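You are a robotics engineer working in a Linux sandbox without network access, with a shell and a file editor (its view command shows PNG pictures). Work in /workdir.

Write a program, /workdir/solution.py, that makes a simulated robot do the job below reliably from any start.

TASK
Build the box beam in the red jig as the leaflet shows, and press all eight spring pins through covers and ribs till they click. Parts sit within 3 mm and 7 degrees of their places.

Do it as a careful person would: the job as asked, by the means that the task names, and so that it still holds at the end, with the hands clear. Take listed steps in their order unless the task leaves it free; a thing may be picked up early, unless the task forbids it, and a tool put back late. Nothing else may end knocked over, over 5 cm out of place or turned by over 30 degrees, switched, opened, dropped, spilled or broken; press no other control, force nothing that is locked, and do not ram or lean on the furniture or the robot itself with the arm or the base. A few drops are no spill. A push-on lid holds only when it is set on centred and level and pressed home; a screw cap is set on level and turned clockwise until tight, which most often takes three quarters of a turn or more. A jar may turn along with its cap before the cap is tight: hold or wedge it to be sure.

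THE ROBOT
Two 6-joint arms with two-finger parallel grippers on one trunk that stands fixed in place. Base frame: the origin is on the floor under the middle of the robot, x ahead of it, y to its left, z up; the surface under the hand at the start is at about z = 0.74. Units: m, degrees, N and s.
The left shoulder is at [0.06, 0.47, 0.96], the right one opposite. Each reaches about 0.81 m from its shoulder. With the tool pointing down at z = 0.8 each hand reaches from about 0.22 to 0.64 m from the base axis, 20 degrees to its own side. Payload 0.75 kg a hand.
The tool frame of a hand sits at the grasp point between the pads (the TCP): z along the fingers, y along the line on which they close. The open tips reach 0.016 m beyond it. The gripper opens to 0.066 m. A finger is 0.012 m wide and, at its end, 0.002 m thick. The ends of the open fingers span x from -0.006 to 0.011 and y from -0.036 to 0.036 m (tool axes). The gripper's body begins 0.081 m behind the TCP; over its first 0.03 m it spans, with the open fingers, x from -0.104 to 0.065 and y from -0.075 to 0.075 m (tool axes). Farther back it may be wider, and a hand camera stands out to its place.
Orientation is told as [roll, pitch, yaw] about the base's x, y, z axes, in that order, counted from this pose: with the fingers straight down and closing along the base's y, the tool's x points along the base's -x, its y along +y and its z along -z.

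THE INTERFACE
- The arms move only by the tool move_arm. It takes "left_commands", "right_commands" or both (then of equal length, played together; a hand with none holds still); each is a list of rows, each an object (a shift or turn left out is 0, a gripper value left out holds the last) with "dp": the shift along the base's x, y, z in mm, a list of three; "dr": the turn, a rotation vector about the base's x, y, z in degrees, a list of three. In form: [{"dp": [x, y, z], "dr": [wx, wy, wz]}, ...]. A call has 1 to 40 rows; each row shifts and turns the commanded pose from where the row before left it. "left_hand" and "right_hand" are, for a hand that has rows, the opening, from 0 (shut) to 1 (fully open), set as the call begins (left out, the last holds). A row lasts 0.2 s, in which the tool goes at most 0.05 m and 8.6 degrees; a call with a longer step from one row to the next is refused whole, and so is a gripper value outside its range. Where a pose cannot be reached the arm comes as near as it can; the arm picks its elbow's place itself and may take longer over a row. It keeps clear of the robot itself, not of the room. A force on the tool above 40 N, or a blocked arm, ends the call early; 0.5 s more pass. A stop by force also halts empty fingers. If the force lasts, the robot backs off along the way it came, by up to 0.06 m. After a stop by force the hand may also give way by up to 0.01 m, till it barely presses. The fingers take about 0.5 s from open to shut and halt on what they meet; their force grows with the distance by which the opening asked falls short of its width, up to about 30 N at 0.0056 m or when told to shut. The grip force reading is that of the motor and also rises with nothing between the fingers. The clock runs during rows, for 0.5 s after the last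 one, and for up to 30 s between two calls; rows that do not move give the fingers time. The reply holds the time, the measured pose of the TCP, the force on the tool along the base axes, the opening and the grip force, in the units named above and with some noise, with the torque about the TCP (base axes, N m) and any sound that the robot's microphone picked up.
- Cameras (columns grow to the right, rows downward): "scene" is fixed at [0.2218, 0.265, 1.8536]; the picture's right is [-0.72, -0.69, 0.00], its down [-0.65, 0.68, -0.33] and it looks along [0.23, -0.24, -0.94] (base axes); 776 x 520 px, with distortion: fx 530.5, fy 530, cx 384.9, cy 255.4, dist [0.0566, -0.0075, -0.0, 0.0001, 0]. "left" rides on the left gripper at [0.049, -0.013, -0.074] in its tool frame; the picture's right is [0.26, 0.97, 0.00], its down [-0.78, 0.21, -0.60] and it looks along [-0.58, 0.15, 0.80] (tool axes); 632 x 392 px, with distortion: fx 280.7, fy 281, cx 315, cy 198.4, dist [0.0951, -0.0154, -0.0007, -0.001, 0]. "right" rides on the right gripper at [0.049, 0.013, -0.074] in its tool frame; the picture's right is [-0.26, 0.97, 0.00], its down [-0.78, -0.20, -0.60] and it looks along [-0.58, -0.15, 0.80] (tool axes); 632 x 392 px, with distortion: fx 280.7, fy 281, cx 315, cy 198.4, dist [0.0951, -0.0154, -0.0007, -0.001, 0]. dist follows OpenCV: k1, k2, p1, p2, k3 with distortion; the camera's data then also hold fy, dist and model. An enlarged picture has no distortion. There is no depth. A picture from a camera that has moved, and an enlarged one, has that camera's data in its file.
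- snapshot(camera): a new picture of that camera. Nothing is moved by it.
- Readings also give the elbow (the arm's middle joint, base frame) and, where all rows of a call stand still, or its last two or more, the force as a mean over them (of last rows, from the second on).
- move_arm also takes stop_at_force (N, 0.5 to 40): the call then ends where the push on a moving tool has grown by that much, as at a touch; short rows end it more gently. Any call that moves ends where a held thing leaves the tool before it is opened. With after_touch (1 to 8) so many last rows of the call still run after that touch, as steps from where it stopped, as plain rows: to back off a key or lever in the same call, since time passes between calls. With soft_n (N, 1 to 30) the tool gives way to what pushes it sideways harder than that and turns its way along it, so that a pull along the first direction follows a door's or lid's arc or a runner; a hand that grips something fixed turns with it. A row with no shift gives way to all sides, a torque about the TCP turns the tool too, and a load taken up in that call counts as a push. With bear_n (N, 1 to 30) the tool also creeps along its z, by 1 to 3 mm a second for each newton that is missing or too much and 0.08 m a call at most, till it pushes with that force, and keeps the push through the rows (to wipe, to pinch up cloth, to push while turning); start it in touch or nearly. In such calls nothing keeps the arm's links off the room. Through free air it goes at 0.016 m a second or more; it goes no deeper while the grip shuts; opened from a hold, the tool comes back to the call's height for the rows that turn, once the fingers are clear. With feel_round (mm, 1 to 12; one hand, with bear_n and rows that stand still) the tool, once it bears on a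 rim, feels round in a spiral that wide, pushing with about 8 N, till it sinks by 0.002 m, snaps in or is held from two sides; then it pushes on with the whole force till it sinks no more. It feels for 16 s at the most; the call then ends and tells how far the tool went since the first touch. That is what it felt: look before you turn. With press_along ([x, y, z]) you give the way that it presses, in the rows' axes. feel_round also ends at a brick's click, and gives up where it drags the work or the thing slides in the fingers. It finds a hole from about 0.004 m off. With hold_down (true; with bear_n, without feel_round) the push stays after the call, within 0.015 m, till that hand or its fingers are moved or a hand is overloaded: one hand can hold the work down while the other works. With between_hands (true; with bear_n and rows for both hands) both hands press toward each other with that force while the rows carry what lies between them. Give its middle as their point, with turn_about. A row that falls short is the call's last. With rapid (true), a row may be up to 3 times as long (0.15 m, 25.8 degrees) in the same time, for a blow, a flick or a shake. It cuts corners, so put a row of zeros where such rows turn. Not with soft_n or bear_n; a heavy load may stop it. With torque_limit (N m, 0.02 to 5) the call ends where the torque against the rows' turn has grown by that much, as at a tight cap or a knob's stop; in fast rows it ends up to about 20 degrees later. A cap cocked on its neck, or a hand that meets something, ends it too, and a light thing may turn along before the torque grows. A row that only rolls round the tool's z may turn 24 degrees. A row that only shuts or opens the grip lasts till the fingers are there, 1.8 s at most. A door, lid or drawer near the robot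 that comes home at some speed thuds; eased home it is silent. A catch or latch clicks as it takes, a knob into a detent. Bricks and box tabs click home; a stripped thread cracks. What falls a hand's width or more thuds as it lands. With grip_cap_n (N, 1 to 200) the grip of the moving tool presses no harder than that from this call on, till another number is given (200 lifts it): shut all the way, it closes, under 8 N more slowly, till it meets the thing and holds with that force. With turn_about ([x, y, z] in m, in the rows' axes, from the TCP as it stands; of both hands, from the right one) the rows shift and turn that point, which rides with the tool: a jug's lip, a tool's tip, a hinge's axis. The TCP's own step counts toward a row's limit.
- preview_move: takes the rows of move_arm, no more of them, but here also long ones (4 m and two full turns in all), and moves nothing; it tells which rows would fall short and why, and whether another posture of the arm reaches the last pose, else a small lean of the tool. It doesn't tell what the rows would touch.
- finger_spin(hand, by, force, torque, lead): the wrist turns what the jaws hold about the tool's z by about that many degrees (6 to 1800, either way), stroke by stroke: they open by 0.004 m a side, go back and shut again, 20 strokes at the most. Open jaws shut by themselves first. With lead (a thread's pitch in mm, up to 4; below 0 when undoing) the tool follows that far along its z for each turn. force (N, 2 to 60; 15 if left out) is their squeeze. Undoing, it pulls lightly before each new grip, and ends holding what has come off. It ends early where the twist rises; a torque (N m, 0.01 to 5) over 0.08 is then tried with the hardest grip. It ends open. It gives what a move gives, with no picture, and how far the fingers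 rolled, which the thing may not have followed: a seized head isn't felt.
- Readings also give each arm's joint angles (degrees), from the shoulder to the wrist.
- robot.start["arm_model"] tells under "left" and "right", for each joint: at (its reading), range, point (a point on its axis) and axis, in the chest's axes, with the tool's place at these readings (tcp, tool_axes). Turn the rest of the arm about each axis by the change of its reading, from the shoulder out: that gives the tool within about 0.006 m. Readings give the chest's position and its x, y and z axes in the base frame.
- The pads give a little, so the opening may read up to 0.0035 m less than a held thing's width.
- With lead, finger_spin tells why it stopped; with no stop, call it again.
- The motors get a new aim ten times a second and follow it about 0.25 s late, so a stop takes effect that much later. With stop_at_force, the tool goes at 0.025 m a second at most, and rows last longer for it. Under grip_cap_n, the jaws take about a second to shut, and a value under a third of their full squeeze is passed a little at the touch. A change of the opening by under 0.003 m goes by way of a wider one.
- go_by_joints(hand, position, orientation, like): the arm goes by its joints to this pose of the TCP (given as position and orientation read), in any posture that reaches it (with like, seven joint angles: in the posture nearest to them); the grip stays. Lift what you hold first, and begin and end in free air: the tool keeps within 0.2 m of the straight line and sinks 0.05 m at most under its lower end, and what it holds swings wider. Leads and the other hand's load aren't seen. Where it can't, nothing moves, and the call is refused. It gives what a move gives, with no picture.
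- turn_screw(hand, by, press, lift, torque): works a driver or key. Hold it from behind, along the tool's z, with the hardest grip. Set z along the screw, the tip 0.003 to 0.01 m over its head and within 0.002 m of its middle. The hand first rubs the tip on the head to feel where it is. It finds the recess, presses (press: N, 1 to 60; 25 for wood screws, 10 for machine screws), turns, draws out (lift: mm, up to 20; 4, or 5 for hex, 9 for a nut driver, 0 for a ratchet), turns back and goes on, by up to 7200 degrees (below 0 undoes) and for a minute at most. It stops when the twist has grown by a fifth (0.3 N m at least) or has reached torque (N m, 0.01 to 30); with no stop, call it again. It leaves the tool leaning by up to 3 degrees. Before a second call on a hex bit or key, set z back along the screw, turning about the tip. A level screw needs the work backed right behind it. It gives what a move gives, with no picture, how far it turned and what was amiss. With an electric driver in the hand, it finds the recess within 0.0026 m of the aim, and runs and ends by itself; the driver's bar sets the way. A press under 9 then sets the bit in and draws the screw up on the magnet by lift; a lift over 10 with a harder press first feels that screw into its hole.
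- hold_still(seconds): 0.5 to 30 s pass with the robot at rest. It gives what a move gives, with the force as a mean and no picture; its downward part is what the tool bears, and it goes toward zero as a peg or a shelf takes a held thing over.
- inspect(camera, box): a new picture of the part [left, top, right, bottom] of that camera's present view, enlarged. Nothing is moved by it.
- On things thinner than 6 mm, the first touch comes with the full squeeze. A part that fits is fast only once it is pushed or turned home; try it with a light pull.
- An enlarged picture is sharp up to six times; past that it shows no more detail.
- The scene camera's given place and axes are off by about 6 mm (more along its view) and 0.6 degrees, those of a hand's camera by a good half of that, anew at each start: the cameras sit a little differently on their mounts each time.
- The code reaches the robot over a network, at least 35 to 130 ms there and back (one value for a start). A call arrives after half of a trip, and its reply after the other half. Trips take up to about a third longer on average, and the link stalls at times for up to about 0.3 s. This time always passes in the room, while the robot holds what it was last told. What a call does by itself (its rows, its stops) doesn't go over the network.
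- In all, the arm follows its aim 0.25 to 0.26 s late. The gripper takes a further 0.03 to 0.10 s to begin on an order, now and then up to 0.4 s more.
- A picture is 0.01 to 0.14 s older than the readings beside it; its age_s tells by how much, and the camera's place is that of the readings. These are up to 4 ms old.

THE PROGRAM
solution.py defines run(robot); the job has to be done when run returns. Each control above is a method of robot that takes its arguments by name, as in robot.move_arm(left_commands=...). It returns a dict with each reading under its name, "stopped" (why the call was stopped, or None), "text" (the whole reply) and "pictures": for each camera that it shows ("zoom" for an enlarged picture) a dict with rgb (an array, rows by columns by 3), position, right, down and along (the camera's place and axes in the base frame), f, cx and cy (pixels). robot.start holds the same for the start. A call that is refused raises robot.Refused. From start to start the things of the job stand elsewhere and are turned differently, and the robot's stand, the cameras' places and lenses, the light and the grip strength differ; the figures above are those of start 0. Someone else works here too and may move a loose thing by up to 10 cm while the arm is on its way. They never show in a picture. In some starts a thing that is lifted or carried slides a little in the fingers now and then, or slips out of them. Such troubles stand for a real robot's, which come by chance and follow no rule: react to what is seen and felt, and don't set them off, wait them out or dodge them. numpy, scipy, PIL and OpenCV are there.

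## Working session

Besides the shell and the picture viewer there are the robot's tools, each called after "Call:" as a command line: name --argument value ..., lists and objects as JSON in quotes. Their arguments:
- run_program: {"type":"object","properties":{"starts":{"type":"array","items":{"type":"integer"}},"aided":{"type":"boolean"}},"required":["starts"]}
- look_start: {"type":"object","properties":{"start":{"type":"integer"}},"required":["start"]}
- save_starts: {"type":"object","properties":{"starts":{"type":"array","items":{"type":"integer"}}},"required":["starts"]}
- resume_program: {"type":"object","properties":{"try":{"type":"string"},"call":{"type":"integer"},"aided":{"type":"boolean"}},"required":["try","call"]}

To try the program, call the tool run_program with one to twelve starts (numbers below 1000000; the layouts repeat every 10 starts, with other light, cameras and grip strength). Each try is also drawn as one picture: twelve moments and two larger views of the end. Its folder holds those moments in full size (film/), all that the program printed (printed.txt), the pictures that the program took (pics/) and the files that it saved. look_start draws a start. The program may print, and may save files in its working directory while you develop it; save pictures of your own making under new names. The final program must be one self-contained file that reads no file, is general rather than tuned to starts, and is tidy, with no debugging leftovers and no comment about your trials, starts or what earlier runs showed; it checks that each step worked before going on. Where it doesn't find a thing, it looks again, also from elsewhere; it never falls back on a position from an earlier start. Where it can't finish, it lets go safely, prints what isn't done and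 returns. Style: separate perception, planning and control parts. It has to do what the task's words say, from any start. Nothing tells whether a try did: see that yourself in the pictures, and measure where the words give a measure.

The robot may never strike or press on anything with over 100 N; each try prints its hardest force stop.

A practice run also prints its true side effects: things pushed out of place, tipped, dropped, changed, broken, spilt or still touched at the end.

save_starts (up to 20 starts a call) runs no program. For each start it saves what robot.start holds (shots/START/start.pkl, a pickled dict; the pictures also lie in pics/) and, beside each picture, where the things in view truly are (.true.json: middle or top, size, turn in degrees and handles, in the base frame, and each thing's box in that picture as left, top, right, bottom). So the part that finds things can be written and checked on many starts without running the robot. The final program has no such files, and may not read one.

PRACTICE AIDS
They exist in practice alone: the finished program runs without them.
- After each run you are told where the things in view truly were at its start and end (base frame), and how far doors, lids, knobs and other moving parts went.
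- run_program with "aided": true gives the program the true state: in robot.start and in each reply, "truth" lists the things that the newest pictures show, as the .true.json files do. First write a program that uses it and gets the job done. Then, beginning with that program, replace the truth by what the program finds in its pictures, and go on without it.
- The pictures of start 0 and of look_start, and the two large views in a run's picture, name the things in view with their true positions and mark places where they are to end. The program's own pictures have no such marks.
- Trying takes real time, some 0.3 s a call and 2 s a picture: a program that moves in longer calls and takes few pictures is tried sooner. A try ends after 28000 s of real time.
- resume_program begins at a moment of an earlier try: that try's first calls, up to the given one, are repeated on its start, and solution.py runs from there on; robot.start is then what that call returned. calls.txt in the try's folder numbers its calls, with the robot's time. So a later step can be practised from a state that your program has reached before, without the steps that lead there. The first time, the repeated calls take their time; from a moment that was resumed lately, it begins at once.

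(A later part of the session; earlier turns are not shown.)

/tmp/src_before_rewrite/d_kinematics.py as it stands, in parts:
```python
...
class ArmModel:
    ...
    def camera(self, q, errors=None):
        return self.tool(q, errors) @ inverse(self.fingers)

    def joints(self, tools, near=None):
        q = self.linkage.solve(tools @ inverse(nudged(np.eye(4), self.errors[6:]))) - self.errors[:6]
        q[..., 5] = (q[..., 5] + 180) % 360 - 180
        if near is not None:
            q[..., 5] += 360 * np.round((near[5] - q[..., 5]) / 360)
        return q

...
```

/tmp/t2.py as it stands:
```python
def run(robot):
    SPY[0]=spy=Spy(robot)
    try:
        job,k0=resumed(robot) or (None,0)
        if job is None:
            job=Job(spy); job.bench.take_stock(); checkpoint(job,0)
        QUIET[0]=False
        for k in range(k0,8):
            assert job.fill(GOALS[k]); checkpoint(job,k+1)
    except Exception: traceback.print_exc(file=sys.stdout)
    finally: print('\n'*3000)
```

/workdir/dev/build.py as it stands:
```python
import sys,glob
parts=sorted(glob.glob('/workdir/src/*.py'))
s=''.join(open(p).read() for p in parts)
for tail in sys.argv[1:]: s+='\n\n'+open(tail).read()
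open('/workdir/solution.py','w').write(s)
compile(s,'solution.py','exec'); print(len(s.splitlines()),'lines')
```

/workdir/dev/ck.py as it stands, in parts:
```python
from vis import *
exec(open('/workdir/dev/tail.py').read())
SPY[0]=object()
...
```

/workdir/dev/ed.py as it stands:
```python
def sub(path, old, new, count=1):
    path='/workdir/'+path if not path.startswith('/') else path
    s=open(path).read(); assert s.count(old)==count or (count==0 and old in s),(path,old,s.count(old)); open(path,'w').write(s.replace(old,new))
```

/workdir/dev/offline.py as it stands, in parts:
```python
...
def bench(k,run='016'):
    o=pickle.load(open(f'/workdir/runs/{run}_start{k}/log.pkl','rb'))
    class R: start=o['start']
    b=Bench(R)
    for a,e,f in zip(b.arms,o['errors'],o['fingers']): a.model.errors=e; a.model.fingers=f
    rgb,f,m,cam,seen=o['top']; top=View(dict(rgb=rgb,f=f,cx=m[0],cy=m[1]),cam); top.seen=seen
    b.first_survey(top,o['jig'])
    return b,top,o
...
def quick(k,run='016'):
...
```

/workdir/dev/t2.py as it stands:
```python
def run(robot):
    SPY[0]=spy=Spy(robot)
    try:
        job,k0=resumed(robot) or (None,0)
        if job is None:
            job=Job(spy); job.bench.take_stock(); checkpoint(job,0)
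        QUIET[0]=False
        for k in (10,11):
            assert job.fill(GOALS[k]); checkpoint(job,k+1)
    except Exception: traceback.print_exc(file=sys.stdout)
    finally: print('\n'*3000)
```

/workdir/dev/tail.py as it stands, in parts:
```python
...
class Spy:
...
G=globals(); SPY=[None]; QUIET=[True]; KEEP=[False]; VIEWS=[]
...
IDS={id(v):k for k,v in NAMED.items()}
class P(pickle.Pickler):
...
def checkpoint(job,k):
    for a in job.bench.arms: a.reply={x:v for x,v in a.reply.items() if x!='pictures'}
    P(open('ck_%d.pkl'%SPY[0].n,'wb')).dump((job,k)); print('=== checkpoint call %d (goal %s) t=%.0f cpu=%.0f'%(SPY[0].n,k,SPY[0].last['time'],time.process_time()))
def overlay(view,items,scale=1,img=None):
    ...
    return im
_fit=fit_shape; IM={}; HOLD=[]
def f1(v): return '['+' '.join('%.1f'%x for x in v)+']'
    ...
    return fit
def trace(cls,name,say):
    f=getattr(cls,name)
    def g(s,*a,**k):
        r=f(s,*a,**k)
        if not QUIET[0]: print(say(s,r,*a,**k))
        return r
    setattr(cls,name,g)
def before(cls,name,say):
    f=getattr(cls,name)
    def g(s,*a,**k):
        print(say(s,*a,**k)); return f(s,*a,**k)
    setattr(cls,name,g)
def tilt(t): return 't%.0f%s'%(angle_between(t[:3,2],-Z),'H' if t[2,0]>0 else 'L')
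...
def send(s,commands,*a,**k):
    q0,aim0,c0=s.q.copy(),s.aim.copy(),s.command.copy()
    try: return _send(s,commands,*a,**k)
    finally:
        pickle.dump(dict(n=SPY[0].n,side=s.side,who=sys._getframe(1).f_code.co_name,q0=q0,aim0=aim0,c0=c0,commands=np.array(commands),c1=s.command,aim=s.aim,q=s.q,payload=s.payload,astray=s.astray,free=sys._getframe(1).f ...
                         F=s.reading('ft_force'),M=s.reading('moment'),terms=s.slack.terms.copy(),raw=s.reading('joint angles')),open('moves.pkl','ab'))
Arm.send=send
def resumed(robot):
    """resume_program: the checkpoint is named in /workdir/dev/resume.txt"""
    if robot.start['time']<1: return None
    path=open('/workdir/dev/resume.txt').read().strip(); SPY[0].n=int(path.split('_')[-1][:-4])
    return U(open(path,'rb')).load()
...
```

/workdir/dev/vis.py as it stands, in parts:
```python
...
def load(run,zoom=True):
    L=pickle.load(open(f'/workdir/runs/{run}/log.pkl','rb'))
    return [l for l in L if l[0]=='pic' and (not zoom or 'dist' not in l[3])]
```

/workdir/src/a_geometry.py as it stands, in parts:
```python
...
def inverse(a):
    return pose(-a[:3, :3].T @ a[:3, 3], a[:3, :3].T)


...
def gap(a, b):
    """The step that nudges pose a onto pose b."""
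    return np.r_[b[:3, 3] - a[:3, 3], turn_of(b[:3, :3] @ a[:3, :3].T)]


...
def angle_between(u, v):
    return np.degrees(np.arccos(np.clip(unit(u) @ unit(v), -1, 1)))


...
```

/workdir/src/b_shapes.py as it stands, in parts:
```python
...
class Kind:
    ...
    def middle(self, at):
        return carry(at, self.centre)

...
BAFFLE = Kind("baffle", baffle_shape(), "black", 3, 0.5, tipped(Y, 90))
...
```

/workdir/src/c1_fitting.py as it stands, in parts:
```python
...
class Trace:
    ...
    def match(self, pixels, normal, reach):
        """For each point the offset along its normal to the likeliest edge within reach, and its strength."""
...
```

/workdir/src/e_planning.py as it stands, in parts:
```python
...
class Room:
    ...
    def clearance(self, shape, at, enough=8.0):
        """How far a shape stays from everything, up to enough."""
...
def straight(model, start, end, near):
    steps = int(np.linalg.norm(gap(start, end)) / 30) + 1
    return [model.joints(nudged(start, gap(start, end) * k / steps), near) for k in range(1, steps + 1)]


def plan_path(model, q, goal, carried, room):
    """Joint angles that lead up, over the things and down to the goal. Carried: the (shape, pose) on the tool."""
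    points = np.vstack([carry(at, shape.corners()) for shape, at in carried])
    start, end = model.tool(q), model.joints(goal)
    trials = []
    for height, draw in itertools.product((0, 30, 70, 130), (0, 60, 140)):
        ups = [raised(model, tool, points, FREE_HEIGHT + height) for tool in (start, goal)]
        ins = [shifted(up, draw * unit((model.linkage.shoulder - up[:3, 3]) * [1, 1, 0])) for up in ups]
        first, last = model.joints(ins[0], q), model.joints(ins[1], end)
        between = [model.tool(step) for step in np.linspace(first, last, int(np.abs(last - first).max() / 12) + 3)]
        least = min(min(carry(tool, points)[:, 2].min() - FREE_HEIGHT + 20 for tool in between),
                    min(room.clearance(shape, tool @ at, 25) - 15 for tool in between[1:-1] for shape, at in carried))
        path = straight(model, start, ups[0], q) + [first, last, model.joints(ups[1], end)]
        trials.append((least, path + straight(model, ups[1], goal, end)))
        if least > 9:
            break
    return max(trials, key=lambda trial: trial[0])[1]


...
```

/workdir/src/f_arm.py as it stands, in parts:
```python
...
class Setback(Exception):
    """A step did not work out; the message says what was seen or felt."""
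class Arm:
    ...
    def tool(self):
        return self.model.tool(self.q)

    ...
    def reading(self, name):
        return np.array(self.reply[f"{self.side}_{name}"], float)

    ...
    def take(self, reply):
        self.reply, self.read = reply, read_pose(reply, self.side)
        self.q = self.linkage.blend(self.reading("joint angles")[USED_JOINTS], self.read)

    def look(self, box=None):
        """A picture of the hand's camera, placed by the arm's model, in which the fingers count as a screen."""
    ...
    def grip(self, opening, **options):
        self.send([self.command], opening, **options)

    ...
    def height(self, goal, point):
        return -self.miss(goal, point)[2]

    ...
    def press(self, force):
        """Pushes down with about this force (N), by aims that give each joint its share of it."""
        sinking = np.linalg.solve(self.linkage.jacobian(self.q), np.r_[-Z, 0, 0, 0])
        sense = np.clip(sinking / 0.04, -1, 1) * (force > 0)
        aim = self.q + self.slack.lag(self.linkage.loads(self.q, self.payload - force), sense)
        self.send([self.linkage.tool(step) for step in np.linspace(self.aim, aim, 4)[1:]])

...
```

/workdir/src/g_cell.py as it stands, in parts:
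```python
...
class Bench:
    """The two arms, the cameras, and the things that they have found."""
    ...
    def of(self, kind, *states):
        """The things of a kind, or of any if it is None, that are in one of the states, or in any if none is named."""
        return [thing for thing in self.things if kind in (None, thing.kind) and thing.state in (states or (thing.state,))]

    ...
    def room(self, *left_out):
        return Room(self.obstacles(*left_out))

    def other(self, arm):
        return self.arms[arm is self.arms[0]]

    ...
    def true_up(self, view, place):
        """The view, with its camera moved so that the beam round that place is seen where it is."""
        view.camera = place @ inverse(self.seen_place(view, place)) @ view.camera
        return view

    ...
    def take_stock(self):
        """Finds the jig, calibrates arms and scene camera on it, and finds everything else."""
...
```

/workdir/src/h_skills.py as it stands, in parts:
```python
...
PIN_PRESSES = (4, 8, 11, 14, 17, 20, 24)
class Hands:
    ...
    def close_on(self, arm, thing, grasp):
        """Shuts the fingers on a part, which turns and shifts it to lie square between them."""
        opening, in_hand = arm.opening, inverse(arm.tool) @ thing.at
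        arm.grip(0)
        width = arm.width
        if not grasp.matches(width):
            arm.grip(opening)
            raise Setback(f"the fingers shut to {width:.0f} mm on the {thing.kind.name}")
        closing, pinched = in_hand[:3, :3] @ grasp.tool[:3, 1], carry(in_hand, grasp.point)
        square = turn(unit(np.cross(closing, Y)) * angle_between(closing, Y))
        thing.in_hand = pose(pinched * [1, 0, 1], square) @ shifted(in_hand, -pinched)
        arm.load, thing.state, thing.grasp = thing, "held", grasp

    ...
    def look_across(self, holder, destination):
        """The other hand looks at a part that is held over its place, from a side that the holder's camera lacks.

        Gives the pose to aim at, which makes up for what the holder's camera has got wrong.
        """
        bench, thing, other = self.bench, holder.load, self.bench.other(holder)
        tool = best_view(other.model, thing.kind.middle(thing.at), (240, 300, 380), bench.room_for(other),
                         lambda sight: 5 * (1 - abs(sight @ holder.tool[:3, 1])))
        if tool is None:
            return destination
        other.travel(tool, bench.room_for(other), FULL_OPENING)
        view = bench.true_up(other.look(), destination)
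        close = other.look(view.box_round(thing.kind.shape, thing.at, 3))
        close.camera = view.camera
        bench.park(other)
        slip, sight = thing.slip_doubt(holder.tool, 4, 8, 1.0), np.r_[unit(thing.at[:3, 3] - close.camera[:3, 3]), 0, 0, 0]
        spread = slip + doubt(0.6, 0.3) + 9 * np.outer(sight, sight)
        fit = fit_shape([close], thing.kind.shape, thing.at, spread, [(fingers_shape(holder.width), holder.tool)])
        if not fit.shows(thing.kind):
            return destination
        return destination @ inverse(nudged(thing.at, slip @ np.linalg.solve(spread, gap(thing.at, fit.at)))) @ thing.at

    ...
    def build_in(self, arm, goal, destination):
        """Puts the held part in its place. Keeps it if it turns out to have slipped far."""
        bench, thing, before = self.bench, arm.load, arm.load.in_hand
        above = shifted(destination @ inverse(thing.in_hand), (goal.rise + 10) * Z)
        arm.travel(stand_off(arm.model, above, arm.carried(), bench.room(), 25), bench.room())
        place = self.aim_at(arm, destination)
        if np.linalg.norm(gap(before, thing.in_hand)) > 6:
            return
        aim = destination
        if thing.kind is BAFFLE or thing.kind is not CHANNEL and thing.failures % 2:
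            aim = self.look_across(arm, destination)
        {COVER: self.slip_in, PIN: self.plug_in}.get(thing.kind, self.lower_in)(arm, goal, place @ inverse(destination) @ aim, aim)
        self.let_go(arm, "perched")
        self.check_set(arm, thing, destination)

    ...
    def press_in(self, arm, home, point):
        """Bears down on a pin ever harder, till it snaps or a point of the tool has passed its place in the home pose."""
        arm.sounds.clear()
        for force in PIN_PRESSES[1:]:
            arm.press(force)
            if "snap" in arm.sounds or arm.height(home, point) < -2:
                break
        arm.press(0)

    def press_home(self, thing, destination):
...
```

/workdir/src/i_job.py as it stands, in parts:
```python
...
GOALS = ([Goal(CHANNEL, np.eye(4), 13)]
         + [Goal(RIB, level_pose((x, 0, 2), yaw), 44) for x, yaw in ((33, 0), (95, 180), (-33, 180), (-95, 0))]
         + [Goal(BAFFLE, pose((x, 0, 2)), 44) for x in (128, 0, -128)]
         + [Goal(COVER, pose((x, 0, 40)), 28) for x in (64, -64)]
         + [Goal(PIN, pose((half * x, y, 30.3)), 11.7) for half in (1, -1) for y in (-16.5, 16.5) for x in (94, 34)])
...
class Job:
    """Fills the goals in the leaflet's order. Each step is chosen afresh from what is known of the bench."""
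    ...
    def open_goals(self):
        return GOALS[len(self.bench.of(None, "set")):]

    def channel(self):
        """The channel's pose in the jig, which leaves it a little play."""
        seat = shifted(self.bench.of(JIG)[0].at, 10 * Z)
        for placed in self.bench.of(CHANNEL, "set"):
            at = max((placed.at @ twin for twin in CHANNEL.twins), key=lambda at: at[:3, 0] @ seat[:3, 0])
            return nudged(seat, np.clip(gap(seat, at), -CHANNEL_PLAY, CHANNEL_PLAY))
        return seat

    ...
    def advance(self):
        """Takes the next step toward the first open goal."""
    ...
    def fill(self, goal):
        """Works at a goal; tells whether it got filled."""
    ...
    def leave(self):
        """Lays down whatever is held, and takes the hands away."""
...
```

```bash
cd /workdir && python3 - <<'EOF'
import sys; sys.path.insert(0,'/workdir/dev')
from ed import sub
p='src/h_skills.py'
sub(p,'''        arm.sounds.clear()
        for force in PIN_PRESSES[1:]:
            arm.press(force)
            if "snap" in arm.sounds or arm.height(home, point) < -2:
                break
        arm.press(0)
''','''        for force in PIN_PRESSES[1:]:
            if "snap" not in arm.sounds and arm.height(home, point) > -2:
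                arm.press(force)
        arm.press(0)
''')
sub(p,'''        aim = destination
        if thing.kind is BAFFLE''','''        aim, arm.sounds = destination, []
        if thing.kind is BAFFLE''')
sub(p,'''        arm.grip(0)
        try:
''','''        arm.sounds = []
        arm.grip(0)
        try:
''')
sub(p,'''        view = bench.true_up(other.look(), destination)
''','''        holder.take(other.reply)
        thing.at = holder.tool @ thing.in_hand
        view = bench.true_up(other.look(), destination)
''')
sub('src/e_planning.py','''    start, end = model.tool(q), model.joints(goal)
    trials = []
''','''    start, end = model.tool(q), model.joints(goal)
    if np.linalg.norm(gap(start, goal)) < 100 and np.abs(end - q).max() < 30:
        path = straight(model, start, goal, q)
        if all(room.clearance(shape, model.tool(step) @ at, 12) >= 12 for step in path for shape, at in carried):
            return path
    trials = []
''')
sub('src/e_planning.py','''"""Joint angles that lead up, over the things and down to the goal. Carried: the (shape, pose) on the tool."""''',
 '''"""Joint angles that lead to the goal: straight if it is near, else over the things. Carried: the (shape, pose) on the tool."""''')
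s=open('/workdir/dev/tail.py').read()
a=s.index('_fit=fit_shape'); b=s.index('def trace(cls')
s=s[:a]+'''_fit=fit_shape; _lik=likeliest_fit; IM={}; HOLD=[]
def f1(v): return '['+' '.join('%.1f'%x for x in v)+']'
def draw(view,shape,at,screens):
    n=SPY[0].n
    if view.size[0]<800:
        IM[n]=overlay(view,[(shape,at,screens)],2,IM.get(n)); cv2.imwrite('v%03d.jpg'%n,IM[n],[1,80])
        for m in [m for m in IM if m!=n]: del IM[m]
def keep(who,name,views,shape,guess,spread,screens,at):
    if KEEP[0]: P(open('fits.pkl','ab')).dump((SPY[0].n,who,name,[(cv2.imencode('.jpg',v.rgb,[1,97])[1],v.f,v.middle,v.camera,v.screens) for v in views],shape,guess,spread,screens,at))
def true_off(kind,at):
    T=[1000*np.array(t['centre']) for t in (SPY[0].truth or []) if kind.name in t['name'] and 'centre' in t]
    if not T: return ''
    d=min((kind.middle(at)-t for t in T),key=np.linalg.norm)
    return ' TRUE'+f1(d) if np.linalg.norm(d)<40 else ''
def likeliest_fit(views,kind,guess,spreads,screens=()):
    HOLD.clear(); fit=_lik(views,kind,guess,spreads,screens); who=sys._getframe(1).f_code.co_name
    print('   [%d] %s #%d %s d %s%s'%(SPY[0].n,who.replace('check_',''),HOLD.index(fit),' '.join('%.2f/%.2f'%(f.support,f.firmness) for f in HOLD),f1(gap(guess,fit.at)),true_off(kind,fit.at)))
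    draw(views[-1],kind.shape,fit.at,screens); keep(who,kind.name,views,kind.shape,guess,spreads,screens,fit.at)
    return fit
def fit_shape(views,shape,guess,spread,screens=(),tries=6):
    fit=_fit(views,shape,guess,spread,screens,tries); who=sys._getframe(1).f_code.co_name
    if who=='<genexpr>' or who=='<listcomp>': who=sys._getframe(2).f_code.co_name
    if who=='likeliest_fit': HOLD.append(fit)
    elif not QUIET[0] and who!='best_resting_fit':
        name=IDS.get(id(shape),'beam').split('.')[0]
        print('   [%d] %s %.2f/%.2f n%d d %s%s'%(SPY[0].n,who,fit.support,fit.firmness,fit.points,f1(gap(guess,fit.at)),true_off(G[name],fit.at) if name in G else ''))
        draw(views[0],shape,fit.at,screens); keep(who,name,views,shape,guess,spread,screens,fit.at)
    return fit
'''+s[b:]
s+='''trace(Arm,'press',lambda s,r,f:'   [%d] press %d at %s F %s w %.1f'%(SPY[0].n,f,f1(s.tool[:3,3]),f1(s.reading('ft_force')),s.width))
before(Hands,'push',lambda s,th,p:'PUSH %s %s by %s %s way %s'%(th.kind.name,th.kind.middle(th.at).round(),p.side,tilt(th.at@p.approach),p.way.round()))
before(Hands,'discard',lambda s,a:'DISCARD %s'%a.load.kind.name)
before(Hands,'press_home',lambda s,th,d:'PRESS HOME %s'%f1(gap(d,th.at)))
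trace(Bench,'look_at',lambda s,r,t,*a:'   [%d] look_at %s %s'%(SPY[0].n,t.round(),'none' if r is None else 'from %s'%(r.camera[:3,3]-t).round()))
_search=Bench.search
def search(s):
    if s.of(None,'lost'): print('SEARCH',[t.kind.name for t in s.of(None,'lost')])
    return _search(s)
Bench.search=search
_setback=Setback.__init__
def sb(s,*a): print('!! [%d] %s'%(SPY[0].n,str(a[0])[:150])); _setback(s,*a)
Setback.__init__=sb
'''
s=s.replace("open('moves.pkl','ab'))","open('moves.pkl','ab')) if KEEP[0] else 0")
open('/workdir/dev/tail.py','w').write(s)
open('/workdir/dev/t2.py','w').write('''STEPS_PER_GOAL=18; KEEP[0]=True
def run(robot):
    SPY[0]=spy=Spy(robot); t0=time.time()
    try:
        job,k0=resumed(robot) or (None,0)
        if job is None:
            job=Job(spy); job.bench.take_stock(); print(' '.join('%s%s%s'%(t.kind.name[:3],t.kind.middle(t.at).round().astype(int),'LOST' if t.state=='lost' else '') for t in job.bench.things)); checkpoint(job,0)
        QUIET[0]=False
        for k in range(k0,18):
            if not job.fill(GOALS[k]): break
            checkpoint(job,k+1)
        job.leave()
        print('RESULT',18-len(job.open_goals()),'calls',spy.n,'real %.0f'%(time.time()-t0))
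    except Exception: traceback.print_exc(file=sys.stdout)
    finally: print('\\n'*3000)
''')
EOF
cat > /tmp/q.py <<'EOF'
import sys; sys.path.insert(0,'/workdir/dev')
from offline import *
def desc(m,at,ap=True):
    t=at@(m.approach if ap else m.grasp.tool)
    return '%s t%.0f%s o%s w%.0f sk%.0f'%(m.side[0],angle_between(t[:3,2],-Z),'H' if t[2,0]>0 else 'L',m.opening,m.grasp.width,m.skew)
class FakeHands:
    def __init__(s,b): s.b=b
    def pick_up(s,th,m):
        print(' | %s(%.0f,%.0f) %.1f %s'%(th.kind.name[:3],*th.kind.middle(th.at)[:2],m.cost,desc(m,th.at)),end='')
        a=s.b.arms[m.side=='right']; a.load=th; th.state='held'; th.grasp=m.grasp; th.in_hand=inverse(m.grasp.tool)
    def push(s,th,p): print(' | PUSH',th.kind.middle(th.at)[:2].round(),p.way.round(),end=''); th.at=p.outcome
    def set_down(s,a,d): th=a.load; a.load=None; th.at=d; th.state='loose'; print(' -> (%.0f,%.0f)'%tuple(th.kind.middle(d)[:2]),end='')
    def hand_over(s,a,m):
        th=a.load; a.load=None; s.b.other(a).load=th; th.grasp=m.taker.grasp; th.in_hand=inverse(th.grasp.tool); print(' -> hand',end='')
    def build_in(s,a,g,d):
        th=a.load; a.load=None; th.at=d; th.state='set'; t=d@inverse(th.in_hand); print(' -> goal t%.0f%s z%.0f'%(angle_between(t[:3,2],-Z),'H' if t[2,0]>0 else 'L',th.grasp.point[2]),end='')
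    def discard(s,a): raise SystemExit('discard')
for k in map(int,sys.argv[1:]):
    b=quick(k); j=Job.__new__(Job); j.bench=b; j.hands=FakeHands(b); j.models=[a.model for a in b.arms]; j.at_hand=None
    b.things=[t for t in b.things if t.state!='lost']
    print('layout',k,'jig',j.channel()[:3,3])
    for g in GOALS:
        t0=time.time()
        for _ in range(12):
            try: j.advance()
            except Setback as e: print(' !!',e,end=''); break
            if g not in j.open_goals(): break
        print(' %.0fs'%(time.time()-t0))
        if g in j.open_goals(): break
EOF
df -h /workdir | tail -1; du -sh runs; (python3 /tmp/q.py 0 > /tmp/q0.txt 2>&1 & python3 /tmp/q.py 6 > /tmp/q6.txt 2>&1; wait; cat /tmp/q0.txt /tmp/q6.txt)
```

```text
/dev/vda        252G  1.9G   80G   3% /
475M	runs
layout 0 jig [558.12 110.49 750.  ]
 | pin(636,48) 10.3 l t47L o66.0 w45 sk36 -> (415,374) | cha(421,64) 0.1 l t37L o66.0 w54 sk0 -> goal t37L z30 2s
 | rib(503,558) 0.0 l t25L o38 w18 sk0 -> goal t25L z34 1s
 | rib(338,298) 0.0 l t15H o38 w18 sk0 -> goal t15H z34 1s
 | rib(492,151) 2.1 l t25L o38 w18 sk0 -> goal t25L z34 1s
 | rib(445,263) 1.9 l t15H o38 w18 sk0 -> (357,0) | rib(357,0) 1.9 l t42L o38 w18 sk0 -> goal t42L z34 2s
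 | baf(597,351) 0.0 l t15L o22 w2 sk0 -> goal t15L z57 1s
 | baf(597,391) 0.3 l t25L o22 w2 sk0 -> goal t25L z57 1s
 | baf(597,431) 2.4 l t25H o22 w2 sk0 -> hand -> goal t52L z57 2s
 | cov(357,-182) 0.2 r t42L o35 w15 sk0 -> (371,88) | cov(371,88) 0.0 l t25L o35 w15 sk0 -> goal t25L z11 2s
 | cov(472,-160) 0.8 r t42L o35 w15 sk0 -> (371,88) | cov(371,88) 0.5 l t42L o35 w15 sk0 -> goal t42L z11 2s
 | pin(329,207) 1.5 l t39H o32 w12 sk0 -> goal t48L z32 3s
 | pin(415,374) 1.2 l t40H o32 w12 sk0 -> goal t48L z32 3s
 | pin(418,-267) 0.3 r t18H o32 w12 sk0 -> (414,-22) | pin(414,-22) 0.3 l t40H o32 w12 sk0 -> goal t48L z29 5s
 | pin(374,-99) 0.0 r t18H o32 w12 sk0 -> (414,-22) | pin(414,-22) 0.0 l t40H o32 w12 sk0 -> goal t48L z29 4s
 | pin(477,44) 2.5 r t39H o32 w12 sk0 -> goal t48L z32 2s
 | pin(482,-277) 1.2 r t18H o32 w12 sk0 -> (414,-22) | pin(414,-22) 1.2 l t40H o32 w12 sk0 -> goal t48L z32 3s
 | pin(605,-307) 0.1 r t18H o32 w12 sk0 -> (414,-22) | pin(414,-22) 0.0 l t40H o32 w12 sk0 -> goal t48L z29 2s
 | pin(639,-222) 4.2 r t25L o66.0 w45 sk12 -> (348,-0) | pin(348,-0) 0.0 l t40H o32 w12 sk0 -> goal t48L z29 1s
layout 6 jig [551.58 108.94 750.  ]
 | pin(623,50) 7.5 l t42L o65 w45 sk0 -> (340,396) | cha(418,97) 0.2 l t37L o66.0 w54 sk0 -> goal t37L z30 2s
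 | rib(348,309) 0.0 l t15H o38 w18 sk0 -> goal t15H z34 1s
 | rib(324,15) 0.0 l t15L o38 w18 sk0 -> goal t15L z34 1s
 | rib(452,293) 0.2 l t25H o38 w18 sk0 -> goal t25H z34 1s
 | rib(713,334) 3.3 l t32L o38 w18 sk0 -> goal t32L z34 1s
 | baf(594,349) 0.0 l t15L o22 w2 sk0 -> goal t15L z57 1s
 | baf(594,389) 0.4 l t15L o22 w2 sk0 -> goal t15L z57 1s
 | baf(594,429) 3.7 l t32L o22 w2 sk0 -> hand -> goal t52H z57 2s
 | cov(477,-270) 0.0 r t15L o35 w15 sk0 -> (385,0) | cov(385,0) 0.0 l t25L o35 w15 sk0 -> goal t25L z11 2s
 | cov(355,-209) 0.6 r t0L o35 w15 sk0 -> (385,0) | cov(385,0) 0.3 l t42L o35 w15 sk0 -> goal t42L z11 2s
 | pin(340,396) 1.7 l t40H o32 w12 sk0 -> goal t48L z32 4s
 | pin(455,-149) 1.3 r t22H o32 w12 sk0 -> (407,22) | pin(407,22) 1.3 l t40H o32 w12 sk0 -> goal t48L z32 7s
 | pin(609,-325) 0.3 r t12H o32 w12 sk0 -> (407,-22) | pin(407,-22) 0.3 l t40H o32 w12 sk0 -> goal t48L z29 6s
 | pin(285,-111) 0.1 r t18H o32 w12 sk0 -> (340,44) | pin(340,44) 0.1 l t34H o32 w12 sk0 -> goal t53L z29 5s
 | pin(381,-131) 1.3 r t12H o32 w12 sk0 -> (362,-88) | pin(362,-88) 1.3 l t40H o32 w12 sk0 -> goal t48L z32 5s
 | pin(488,-92) 1.2 r t18H o32 w12 sk0 -> (407,-88) | pin(407,-88) 1.2 l t40H o32 w12 sk0 -> goal t48L z32 4s
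 | pin(485,88) 4.7 l t34L o19 w12 sk0 -> goal t53H z32 1s
 | pin(677,-291) 2.6 r t25H o65 w45 sk0 -> (340,-0) | pin(340,-0) 0.0 l t40H o32 w12 sk0 -> goal t48L z29 1s
```

```bash
cd /workdir && python3 dev/build.py dev/tail.py dev/t2.py
```

```text
2589 lines
```

Call:
run_program --starts '[10,11,16,18]' --aided true

```text
start 10: the program ran to its end; ended at 554 s after 326 calls; force stops 0; side effects: none; picture: runs/036_start10/film.png
truly, at the start (base frame, m): notched channel middle [0.418, 0.064, 0.763], turned -90.0 degrees; flanged rib middle [0.489, 0.151, 0.759], turned -4.0 degrees; flanged rib middle [0.442, 0.263, 0.759], turned -121.0 degrees; flanged rib middle [0.501, 0.557, 0.759], turned -164.0 degrees; flanged rib middle [0.336, 0.299, 0.759], turned 74.0 degrees; baffle plate middle [0.595, 0.43, 0.779], turned -90.0 degrees; baffle plate middle [0.595, 0.39, 0.779], turned -90.0 degrees; baffle plate middle [0.595, 0.35, 0.779], turned -90.0 degrees; hat cover middle [0.352, -0.183, 0.748], turned -13.0 degrees; hat cover middle [0.468, -0.162, 0.748], turned -97.0 degrees; spring pin middle [0.413, -0.269, 0.746], turned -16.0 degrees; spring pin middle [0.327, 0.208, 0.746], turned 57.0 degrees; spring pin middle [0.601, -0.31, 0.746], turned 121.0 degrees; spring pin middle [0.369, -0.1, 0.746], turned -81.0 degrees; spring pin middle [0.478, -0.28, 0.746], turned -67.0 degrees; spring pin middle [0.474, 0.043, 0.746], turned 170.0 degrees
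truly, at the end (base frame, m): notched channel middle [0.555, 0.11, 0.773], turned -90.0 degrees; flanged rib middle [0.556, 0.077, 0.771], turned -90.0 degrees; flanged rib middle [0.434, 0.248, 0.749], turned -125.0 degrees; flanged rib middle [0.555, 0.143, 0.771], turned 90.0 degrees; flanged rib middle [0.555, 0.205, 0.771], turned -90.0 degrees; baffle plate middle [0.595, 0.43, 0.779], turned -90.0 degrees; baffle plate middle [0.595, 0.39, 0.779], turned -90.0 degrees; baffle plate middle [0.595, 0.35, 0.779], turned -90.0 degrees; hat cover middle [0.352, -0.183, 0.748], turned -13.0 degrees; hat cover middle [0.468, -0.162, 0.748], turned -97.0 degrees; spring pin middle [0.413, -0.269, 0.746], turned -16.0 degrees; spring pin middle [0.327, 0.208, 0.746], turned 57.0 degrees; spring pin middle [0.601, -0.31, 0.746], turned 121.0 degrees; spring pin middle [0.369, -0.1, 0.746], turned -81.0 degrees; spring pin middle [0.478, -0.28, 0.746], turned -67.0 degrees; spring pin middle [0.474, 0.043, 0.746], turned 170.0 degrees

start 11: the program ran to its end; ended at 1779 s after 781 calls; force stops 0; side effects: none; picture: runs/036_start11/film.png
truly, at the start (base frame, m): notched channel middle [0.409, 0.086, 0.763], turned 93.0 degrees; flanged rib middle [0.609, 0.102, 0.759], turned -9.0 degrees; flanged rib middle [0.663, 0.263, 0.759], turned -86.0 degrees; flanged rib middle [0.638, 0.185, 0.759], turned -18.0 degrees; flanged rib middle [0.389, 0.315, 0.759], turned -66.0 degrees; baffle plate middle [0.545, 0.33, 0.779], turned -90.0 degrees; baffle plate middle [0.545, 0.29, 0.779], turned -90.0 degrees; baffle plate middle [0.545, 0.25, 0.779], turned -90.0 degrees; hat cover middle [0.674, -0.314, 0.748], turned 42.0 degrees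; hat cover middle [0.626, -0.079, 0.748], turned 102.0 degrees; spring pin middle [0.398, -0.255, 0.746], turned -31.0 degrees; spring pin middle [0.325, -0.301, 0.746], turned 120.0 degrees; spring pin middle [0.523, -0.183, 0.746], turned -101.0 degrees; spring pin middle [0.277, -0.172, 0.746], turned 118.0 degrees; spring pin middle [0.321, -0.018, 0.746], turned 91.0 degrees; spring pin middle [0.436, -0.108, 0.746], turned 10.0 degrees
truly, at the end (base frame, m): notched channel middle [0.505, 0.01, 0.773], turned 90.0 degrees; flanged rib middle [0.505, -0.023, 0.771], turned -90.0 degrees; flanged rib middle [0.505, 0.042, 0.771], turned 90.0 degrees; baffle plate middle [0.505, -0.118, 0.785], turned 90.0 degrees; baffle plate middle [0.505, 0.01, 0.785], turned -90.0 degrees; baffle plate middle [0.505, 0.138, 0.785], turned -90.0 degrees; hat cover middle [0.505, 0.073, 0.798], turned 90.0 degrees; hat cover middle [0.505, -0.054, 0.798], turned 90.0 degrees; spring pin middle [0.521, -0.084, 0.803], turned 98.0 degrees; spring pin middle [0.522, 0.103, 0.803], turned 85.0 degrees; spring pin middle [0.488, -0.024, 0.803], turned 125.0 degrees; spring pin middle [0.488, 0.043, 0.803], turned 92.0 degrees; spring pin middle [0.489, 0.104, 0.803], turned 64.0 degrees; spring pin middle [0.521, -0.025, 0.803], turned 179.0 degrees; spring pin middle [0.488, -0.084, 0.803], turned 95.0 degrees; spring pin middle [0.521, 0.043, 0.803], turned 96.0 degrees

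start 16: the program ran to its end; ended at 1941 s after 886 calls; force stops 0; side effects: none; picture: runs/036_start16/film.png
truly, at the start (base frame, m): notched channel middle [0.421, 0.097, 0.763], turned -91.0 degrees; flanged rib middle [0.328, 0.014, 0.759], turned -114.0 degrees; flanged rib middle [0.715, 0.336, 0.759], turned 87.0 degrees; flanged rib middle [0.454, 0.294, 0.759], turned 56.0 degrees; flanged rib middle [0.35, 0.309, 0.759], turned -123.0 degrees; baffle plate middle [0.595, 0.43, 0.779], turned -90.0 degrees; baffle plate middle [0.595, 0.39, 0.779], turned -90.0 degrees; baffle plate middle [0.595, 0.35, 0.779], turned -90.0 degrees; hat cover middle [0.362, -0.21, 0.748], turned 16.0 degrees; hat cover middle [0.484, -0.269, 0.748], turned -75.0 degrees; spring pin middle [0.628, 0.052, 0.746], turned 158.0 degrees; spring pin middle [0.685, -0.289, 0.746], turned 38.0 degrees; spring pin middle [0.291, -0.113, 0.746], turned -73.0 degrees; spring pin middle [0.461, -0.149, 0.746], turned 20.0 degrees; spring pin middle [0.49, 0.089, 0.746], turned -167.0 degrees; spring pin middle [0.493, -0.092, 0.746], turned 72.0 degrees
truly, at the end (base frame, m): notched channel middle [0.555, 0.11, 0.773], turned -90.0 degrees; flanged rib middle [0.554, 0.077, 0.771], turned -90.0 degrees; flanged rib middle [0.554, 0.016, 0.771], turned 90.0 degrees; flanged rib middle [0.555, 0.144, 0.771], turned 90.0 degrees; baffle plate middle [0.554, -0.018, 0.785], turned 90.0 degrees; baffle plate middle [0.555, 0.111, 0.785], turned -90.0 degrees; baffle plate middle [0.554, 0.239, 0.785], turned -90.0 degrees; hat cover middle [0.554, 0.047, 0.798], turned -90.0 degrees; hat cover middle [0.554, 0.174, 0.798], turned 90.0 degrees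; spring pin middle [0.628, 0.052, 0.746], turned 158.0 degrees; spring pin middle [0.571, 0.077, 0.803], turned 107.0 degrees; spring pin middle [0.571, 0.017, 0.803], turned 73.0 degrees; spring pin middle [0.571, 0.204, 0.803], turned 87.0 degrees; spring pin middle [0.538, 0.017, 0.803], turned 53.0 degrees; spring pin middle [0.538, 0.145, 0.803], turned 107.0 degrees; spring pin middle [0.571, 0.145, 0.803], turned 156.0 degrees

start 18: the program ran to its end; ended at 2027 s after 925 calls; force stops 0; side effects: none; picture: runs/036_start18/film.png
truly, at the start (base frame, m): notched channel middle [0.386, 0.0, 0.763], turned -112.0 degrees; flanged rib middle [0.437, 0.316, 0.759], turned 82.0 degrees; flanged rib middle [0.655, 0.202, 0.759], turned -165.0 degrees; flanged rib middle [0.595, 0.433, 0.759], turned -33.0 degrees; flanged rib middle [0.424, 0.249, 0.759], turned 12.0 degrees; baffle plate middle [0.595, 0.33, 0.779], turned -90.0 degrees; baffle plate middle [0.595, 0.29, 0.779], turned -90.0 degrees; baffle plate middle [0.595, 0.25, 0.779], turned -90.0 degrees; hat cover middle [0.34, -0.399, 0.748], turned -93.0 degrees; hat cover middle [0.443, -0.237, 0.748], turned 2.0 degrees; spring pin middle [0.642, -0.052, 0.746], turned -118.0 degrees; spring pin middle [0.516, -0.159, 0.755], turned -3.0 degrees; spring pin middle [0.656, -0.125, 0.746], turned 134.0 degrees; spring pin middle [0.334, -0.28, 0.746], turned -144.0 degrees; spring pin middle [0.496, 0.074, 0.755], turned -82.0 degrees; spring pin middle [0.593, -0.422, 0.746], turned 92.0 degrees
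truly, at the end (base frame, m): notched channel middle [0.555, 0.01, 0.773], turned -90.0 degrees; flanged rib middle [0.554, -0.023, 0.771], turned -90.0 degrees; flanged rib middle [0.554, 0.044, 0.771], turned 90.0 degrees; baffle plate middle [0.555, -0.118, 0.785], turned 90.0 degrees; baffle plate middle [0.555, 0.01, 0.785], turned -90.0 degrees; baffle plate middle [0.555, 0.138, 0.785], turned -90.0 degrees; hat cover middle [0.554, 0.074, 0.798], turned 90.0 degrees; hat cover middle [0.554, -0.054, 0.798], turned -90.0 degrees; spring pin middle [0.571, 0.104, 0.803], turned 89.0 degrees; spring pin middle [0.571, -0.084, 0.803], turned 75.0 degrees; spring pin middle [0.538, -0.084, 0.803], turned 90.0 degrees; spring pin middle [0.538, 0.104, 0.803], turned 131.0 degrees; spring pin middle [0.571, -0.024, 0.803], turned 139.0 degrees; spring pin middle [0.538, 0.045, 0.803], turned 102.0 degrees; spring pin middle [0.571, 0.045, 0.803], turned 104.0 degrees; spring pin middle [0.538, -0.024, 0.803], turned 75.0 degrees
```

```bash
cd /workdir && cat > dev/brief.sh <<'EOF'
#!/bin/bash
# brief.sh [run]: setbacks and results
cd /workdir/runs; d=${1:-$(ls -d [0-9]* | tail -1)}; for x in ${d%%_*}*; do echo "## $x"; awk '/^=== checkpoint/{g=$6} /^!!|^RESULT|^DISCARD|^PUSH|^PRESS HOME|^SEARCH|thud|Error|^  File/{print "g" g, $0}' $x/printed.txt | sed 's/  */ /g; s/\[ /[/g; s/; the commanded.*//; s/(the readings.*//' | cut -c1-170; done
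EOF
cat > dev/part.sh <<'EOF'
#!/bin/bash
# part.sh run from to : log lines between two call numbers
awk -v a=$2 -v b=$3 '{ if (match($0,/\[[0-9]+\] /) && RSTART<6) n=substr($0,RSTART+1,RLENGTH-3)+0; if (n>=a && n<=b && NF) print }' /workdir/runs/$1/printed.txt | sed 's/  */ /g; s/\[ /[/g; s/-0\.0/0/g; s/ 0\.0/ 0/g' | cut -c1-${4:-170}
EOF
chmod +x dev/*.sh; dev/brief.sh
```

```text
## 036_start10
g0) !! [58] the fingers shut to 12 mm on the pin
g0) !! [76] the pin is not where it was
g2) !! [153] the rib is held up, 41 mm short
g3) !! [195] the rib is held up, 40 mm short
g4) !! [227] the left arm's move ended early: stopped in row 9 (left hand): the held thing left the tool
g4) !! [242] no hand gets at the rib
g4) !! [254] no hand gets at the rib
g4) !! [266] no hand gets at the rib
g4) !! [278] no hand gets at the rib
g4) !! [290] no hand gets at the rib
g4) !! [302] no hand gets at the rib
g4) !! [314] no hand gets at the rib
g4) !! [326] no hand gets at the rib
g4) RESULT 4 calls 326 real 478
## 036_start11
g10) !! [415] the pin is not where it was
g10) !! [460] the pin is not seen in its place
g18) RESULT 18 calls 781 real 1219
## 036_start16
g0) !! [49] the channel is not where it was
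g6) !! [236] the baffle is held up, 40 mm short
g7) !! [295] the baffle is held up, 12 mm short
g7) !! [310] the baffle is held up, 14 mm short
g11) !! [531] the pin isn't home
g11) PRESS HOME [0.3 -0.2 3.5 0.9 2.6 -84.2]
g16) !! [772] the fingers shut to 32 mm on the pin
g16) !! [792] the fingers shut to 32 mm on the pin
g17) !! [829] no hand gets at the pin
g17) !! [838] no hand gets at the pin
g17) !! [844] no hand gets at the pin
g17) !! [850] no hand gets at the pin
g17) !! [856] no hand gets at the pin
g17) !! [862] no hand gets at the pin
g17) !! [868] no hand gets at the pin
g17) !! [874] no hand gets at the pin
g17) !! [880] no hand gets at the pin
g17) RESULT 17 calls 886 real 1379
## 036_start18
g3) !! [197] the rib is held up, 8 mm short
g6) !! [326] the baffle is held up, 14 mm short
g6) !! [341] the baffle is held up, 13 mm short
g7) !! [406] the baffle is held up, 12 mm short
g7) !! [428] the baffle is held up, 28 mm short
g8) !! [508] the cover isn't home
g17) !! [878] the fingers shut to 11 mm on the pin
g18) RESULT 18 calls 925 real 1377
```

```bash
cd /workdir && dev/part.sh 036_start10 40 100 | grep -v glide; echo; dev/part.sh 036_start10 140 165 | grep -v glide;  echo; dev/part.sh 036_start10 185 242 | grep -v glide
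```

```text
 [53] recognise 0.46/0.38 n87 d [0.7 -1.2 -0.3 0.1 -0.1 -1.2]
 [53] recognise 0.30/0.28 n89 d [1.8 -0.3 0.2 -0.5 0.5 1.7]
 [55] step h4 [0.3 1.0 3.5] rot 0.5
 [56] step h0 [0.7 -0.1 1.4] rot 0.4
 [57] grip 0 -> 12.4 force 32.3
 [58] grip 66.0 -> 65.9 force 0
!! [58] the fingers shut to 12 mm on the pin
the fingers shut to 12 mm on the pin
SURVEY baf[598 350 779] baf[598 390 779] baf[598 430 779] cha[421 64 763] rib[339 298 759] rib[445 263 759] rib[503 556 759] rib[492 151 759] cov[472 -162 748] cov[356 -1
PICK pin [647. 48. 746.] by left t44L o38 w12 sk-12 cost 5.8 final False
 [76] recognise 04/0.01 n77 d [-2.7 0.6 -0.1 -0.1 -0.3 -0.3]
 [76] recognise 01/0.00 n67 d [0.4 -0.4 0 0 0 0.2]
!! [76] the pin is not where it was
the pin is not where it was
SURVEY baf[598 350 779] baf[598 390 779] baf[598 430 779] cha[421 64 763] rib[339 298 759] rib[445 263 759] rib[504 556 759] rib[492 151 759] cov[472 -162 748] cov[356 -1
PICK channel [421. 64. 763.] by left t37L o66.0 w54 sk0 cost 0.1 final True
 [94] recognise 0.54/0.39 n182 d [-1.0 0.3 0.1 -0.1 0.3 -0.3] TRUE[2.6 0 -0.3]
 [96] step h4 [0.1 -2.1 5.4] rot 0.1
 [97] step h0 [0 -0.3 -1.2] rot 0.6
 [98] grip 0 -> 53.7 force 32.7
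 [100] hold #1 0.53/0.40 0.61/0.57 d [-0.3 -2.8 1.3 -0.5 0.5 0.1] TRUE[2.5 0.1 0]
BUILD IN channel [0. 0. 0.] by left t37L bend 49

 [140] recognise 0.68/0.65 n170 d [0.6 0.9 -0.3 0.4 -0.1 -0.1] TRUE[3.9 -0.2 -0.3]
 [140] recognise 0.50/0.42 n187 d [0.9 2.0 0.2 -0.4 0.2 -0.1] TRUE[4.3 1.1 0.2]
 [142] step h4 [-1.1 0.2 4.4] rot 0.3
 [143] step h0 [-0.4 0.4 -0.1] rot 0.7
 [144] grip 0 -> 16.7 force 32.7
 [146] hold #1 0.64/0.61 0.71/0.70 d [1.3 1.4 -1.2 1.5 -2.3 0.6] TRUE[4.5 0.2 -1.8]
BUILD IN rib [95. 0. 2.] by left t18H bend 64
 [148] hold #0 0.55/0.40 0.54/0.41 d [-0.2 -0.1 0.1 0 -0.1 -0.1] TRUE[2.7 -1.0 -1.4]
 [148] seen_place 0.68/0.59 n515 d [0.3 0.1 0.7 0 -0.2 0]
 [150] step h51 [-0.1 0.1 50.0] rot 0.3
 [151] step h47 [-0.1 0.6 47.0] rot 0.3
 [152] hold #0 0.58/0.51 0.58/0.52 d [0.1 0 0.2 0 0.1 0.1] TRUE[3.2 -0.4 -0.8]
 [152] seen_place 0.63/0.41 n347 d [0.1 0.3 0.4 0 -0.1 0]
 [153] step h36 [1.9 0.2 41.2] rot 0.6
!! [153] the rib is held up, 41 mm short
the rib is held up, 41 mm short
 [155] hold #0 0.61/0.57 0.61/0.58 d [0.0 -0.1 0.1 0 -0.1 0] TRUE[2.6 -0.4 -1.2]
BUILD IN rib [95. 0. 2.] by left t17H bend 64
 [157] hold #1 0.54/0.35 0.54/0.48 d [2.2 0.2 3.1 -0.5 -1.4 0.6] TRUE[4.4 0.5 2.1]
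 [157] seen_place 0.69/0.58 n517 d [0.2 0.3 0.6 0 -0.1 0]
 [160] seen_place 0.53/0.48 n136 d [0.4 0 0.2 0.1 0 -0.1]
 [163] look_across 0.68/0.66 n451 d [0.9 2.2 -2.1 0.8 -0.3 -0.6] TRUE[4.5 1.3 -2.2]
 [165] step h51 [-1.6 0.2 48.8] rot 0.9

 [185] hold #0 0.52/0.50 0.53/0.50 d [0.5 1.3 0.9 0.3 -0.6 0.5] TRUE[3.1 1.1 -0.4]
BUILD IN rib [-33. 0. 2.] by left t25L bend 39
 [187] hold #0 0.49/0.47 0.49/0.47 0.49/0.47 d [0.1 0 0.3 -0.2 -0.2 0.1] TRUE[3.5 0.4 -0.8]
 [187] seen_place 0.51/0.47 n457 d [0.0 -0.1 -0.3 0 -0.1 0.1]
 [189] step h51 [-0.8 1.6 48.1] rot 0.8
 [190] step h47 [-0.3 1.0 45.7] rot 0.9
 [192] step h51 [-1.0 0.2 49.8] rot 0.4
 [193] step h47 [-0.2 0.2 45.2] rot 0.4
 [194] hold #0 0.50/0.47 0.51/0.47 0.51/0.47 d [-0.4 -0.3 0 -0.4 0.3 0] TRUE[3.2 -0.8 -0.4]
 [194] seen_place 0.51/0.47 n509 d [0.2 -0.5 -0.1 -0.1 -0.1 0]
 [195] step h36 [1.1 -1.2 40.0] rot 0.6
!! [195] the rib is held up, 40 mm short
the rib is held up, 40 mm short
 [197] hold #0 0.52/0.50 0.52/0.50 d [0.1 0.2 0.1 0.2 -0.1 0.2] TRUE[4.0 -0.3 -0.4]
BUILD IN rib [-33. 0. 2.] by left t25L bend 39
 [199] hold #0 0.50/0.44 0.50/0.45 0.50/0.45 d [0.1 0 0 -0.1 -0.1 0] TRUE[4.0 0.1 -0.3]
 [199] seen_place 0.51/0.48 n450 d [0.0 -0.4 -0.3 0 -0.1 0.1]
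 [202] seen_place 0.58/0.47 n238 d [0.8 -0.2 -0.3 0 0 -0.1]
 [205] look_across 0.67/0.63 n397 d [-0.9 1.4 -0.4 0.1 0.6 -0.3] TRUE[3.8 1.5 -2.0]
 [207] step h51 [0.3 -0.2 50.2] rot 0.6
 [208] step h47 [-0.6 0.4 45.3] rot 0.5
 [209] hold #0 0.49/0.46 0.50/0.46 0.49/0.46 d [-0.3 -0.4 -0.1 -0.5 0.3 -0.2] TRUE[3.7 0.2 0.3]
 [209] seen_place 0.50/0.46 n497 d [0.3 -0.3 0 -0.1 -0.1 0]
 [210] step h36 [-2.2 0.3 32.7] rot 0.6
 [211] step h19 [-0.6 1.0 18.3] rot 0.6
 [212] step h8 [-1.2 -0.3 7.1] rot 0.5
 [213] step h0 [-0.5 -0.6 0.6] rot 0.5
 [214] grip 38 -> 37.5 force 0
 [216] seen_place 0.51/0.46 n481 d [0.4 -0.5 -0.3 -0.1 -0.1 0.1]
 [218] look_at [559. 77. 771.] from [-39. 124. 128.]
 [218] seen_place 0.58/0.49 n268 d [-0.4 -0.6 -0.1 0 0 -0.1]
 [218] set #0 0.53/0.50 0.53/0.49 d [0.3 -0.3 -0.1 -0.1 0.1 0.2] TRUE[3.3 0 -0.1]
=== checkpoint call 218 (goal 4) t=469 cpu=32
PICK rib [445. 263. 759.] by left t15H o38 w18 sk0 cost 1.8 final False
 [220] recognise 0.65/0.64 n184 d [0.2 0.3 -0.2 0.2 -0.1 0] TRUE[3.5 0.1 -0.2]
 [220] recognise 0.50/0.46 n170 d [0.1 0.3 -0.1 0.2 -0.1 -0.1] TRUE[3.5 0 -0.2]
 [222] step h4 [-0.4 0.8 3.1] rot 0.3
 [223] step h0 [-1.6 0.9 -1.2] rot 0.8
 [224] grip 0 -> 16.1 force 33.3
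 [226] hold #0 0.62/0.59 0.65/0.61 d [0.1 -0.8 -0.2 -0.3 0.3 -0.2] TRUE[3.6 0.3 -0.7]
SET DOWN [358. 0. 740.] t16H
 [227] move_arm: stopped in row 9 (left hand): the held thing left the tool; the commanded pose is now the measured one
!! [227] the left arm's move ended early: stopped in row 9 (left hand): the held thing left the tool; the commanded pose is now the measured one
the left arm's move ended early: stopped in row 9 (left hand): the held thing left the tool; the commanded pose is now the measured one
SURVEY baf[598 350 779] baf[598 390 779] baf[598 430 779] rib[437 248 749] cov[472 -162 748] cov[356 -183 748] pin[418 -269 746] pin[330 207 746] pin[710 2 746] pin[373 -
!! [242] no hand gets at the rib
no hand gets at the rib
SURVEY baf[598 350 779] baf[598 390 779] baf[598 430 779] rib[437 248 749] cov[472 -162 748] cov[356 -183 748] pin[418 -269 746] pin[330 207 746] pin[710 2 746] pin[373 -
```

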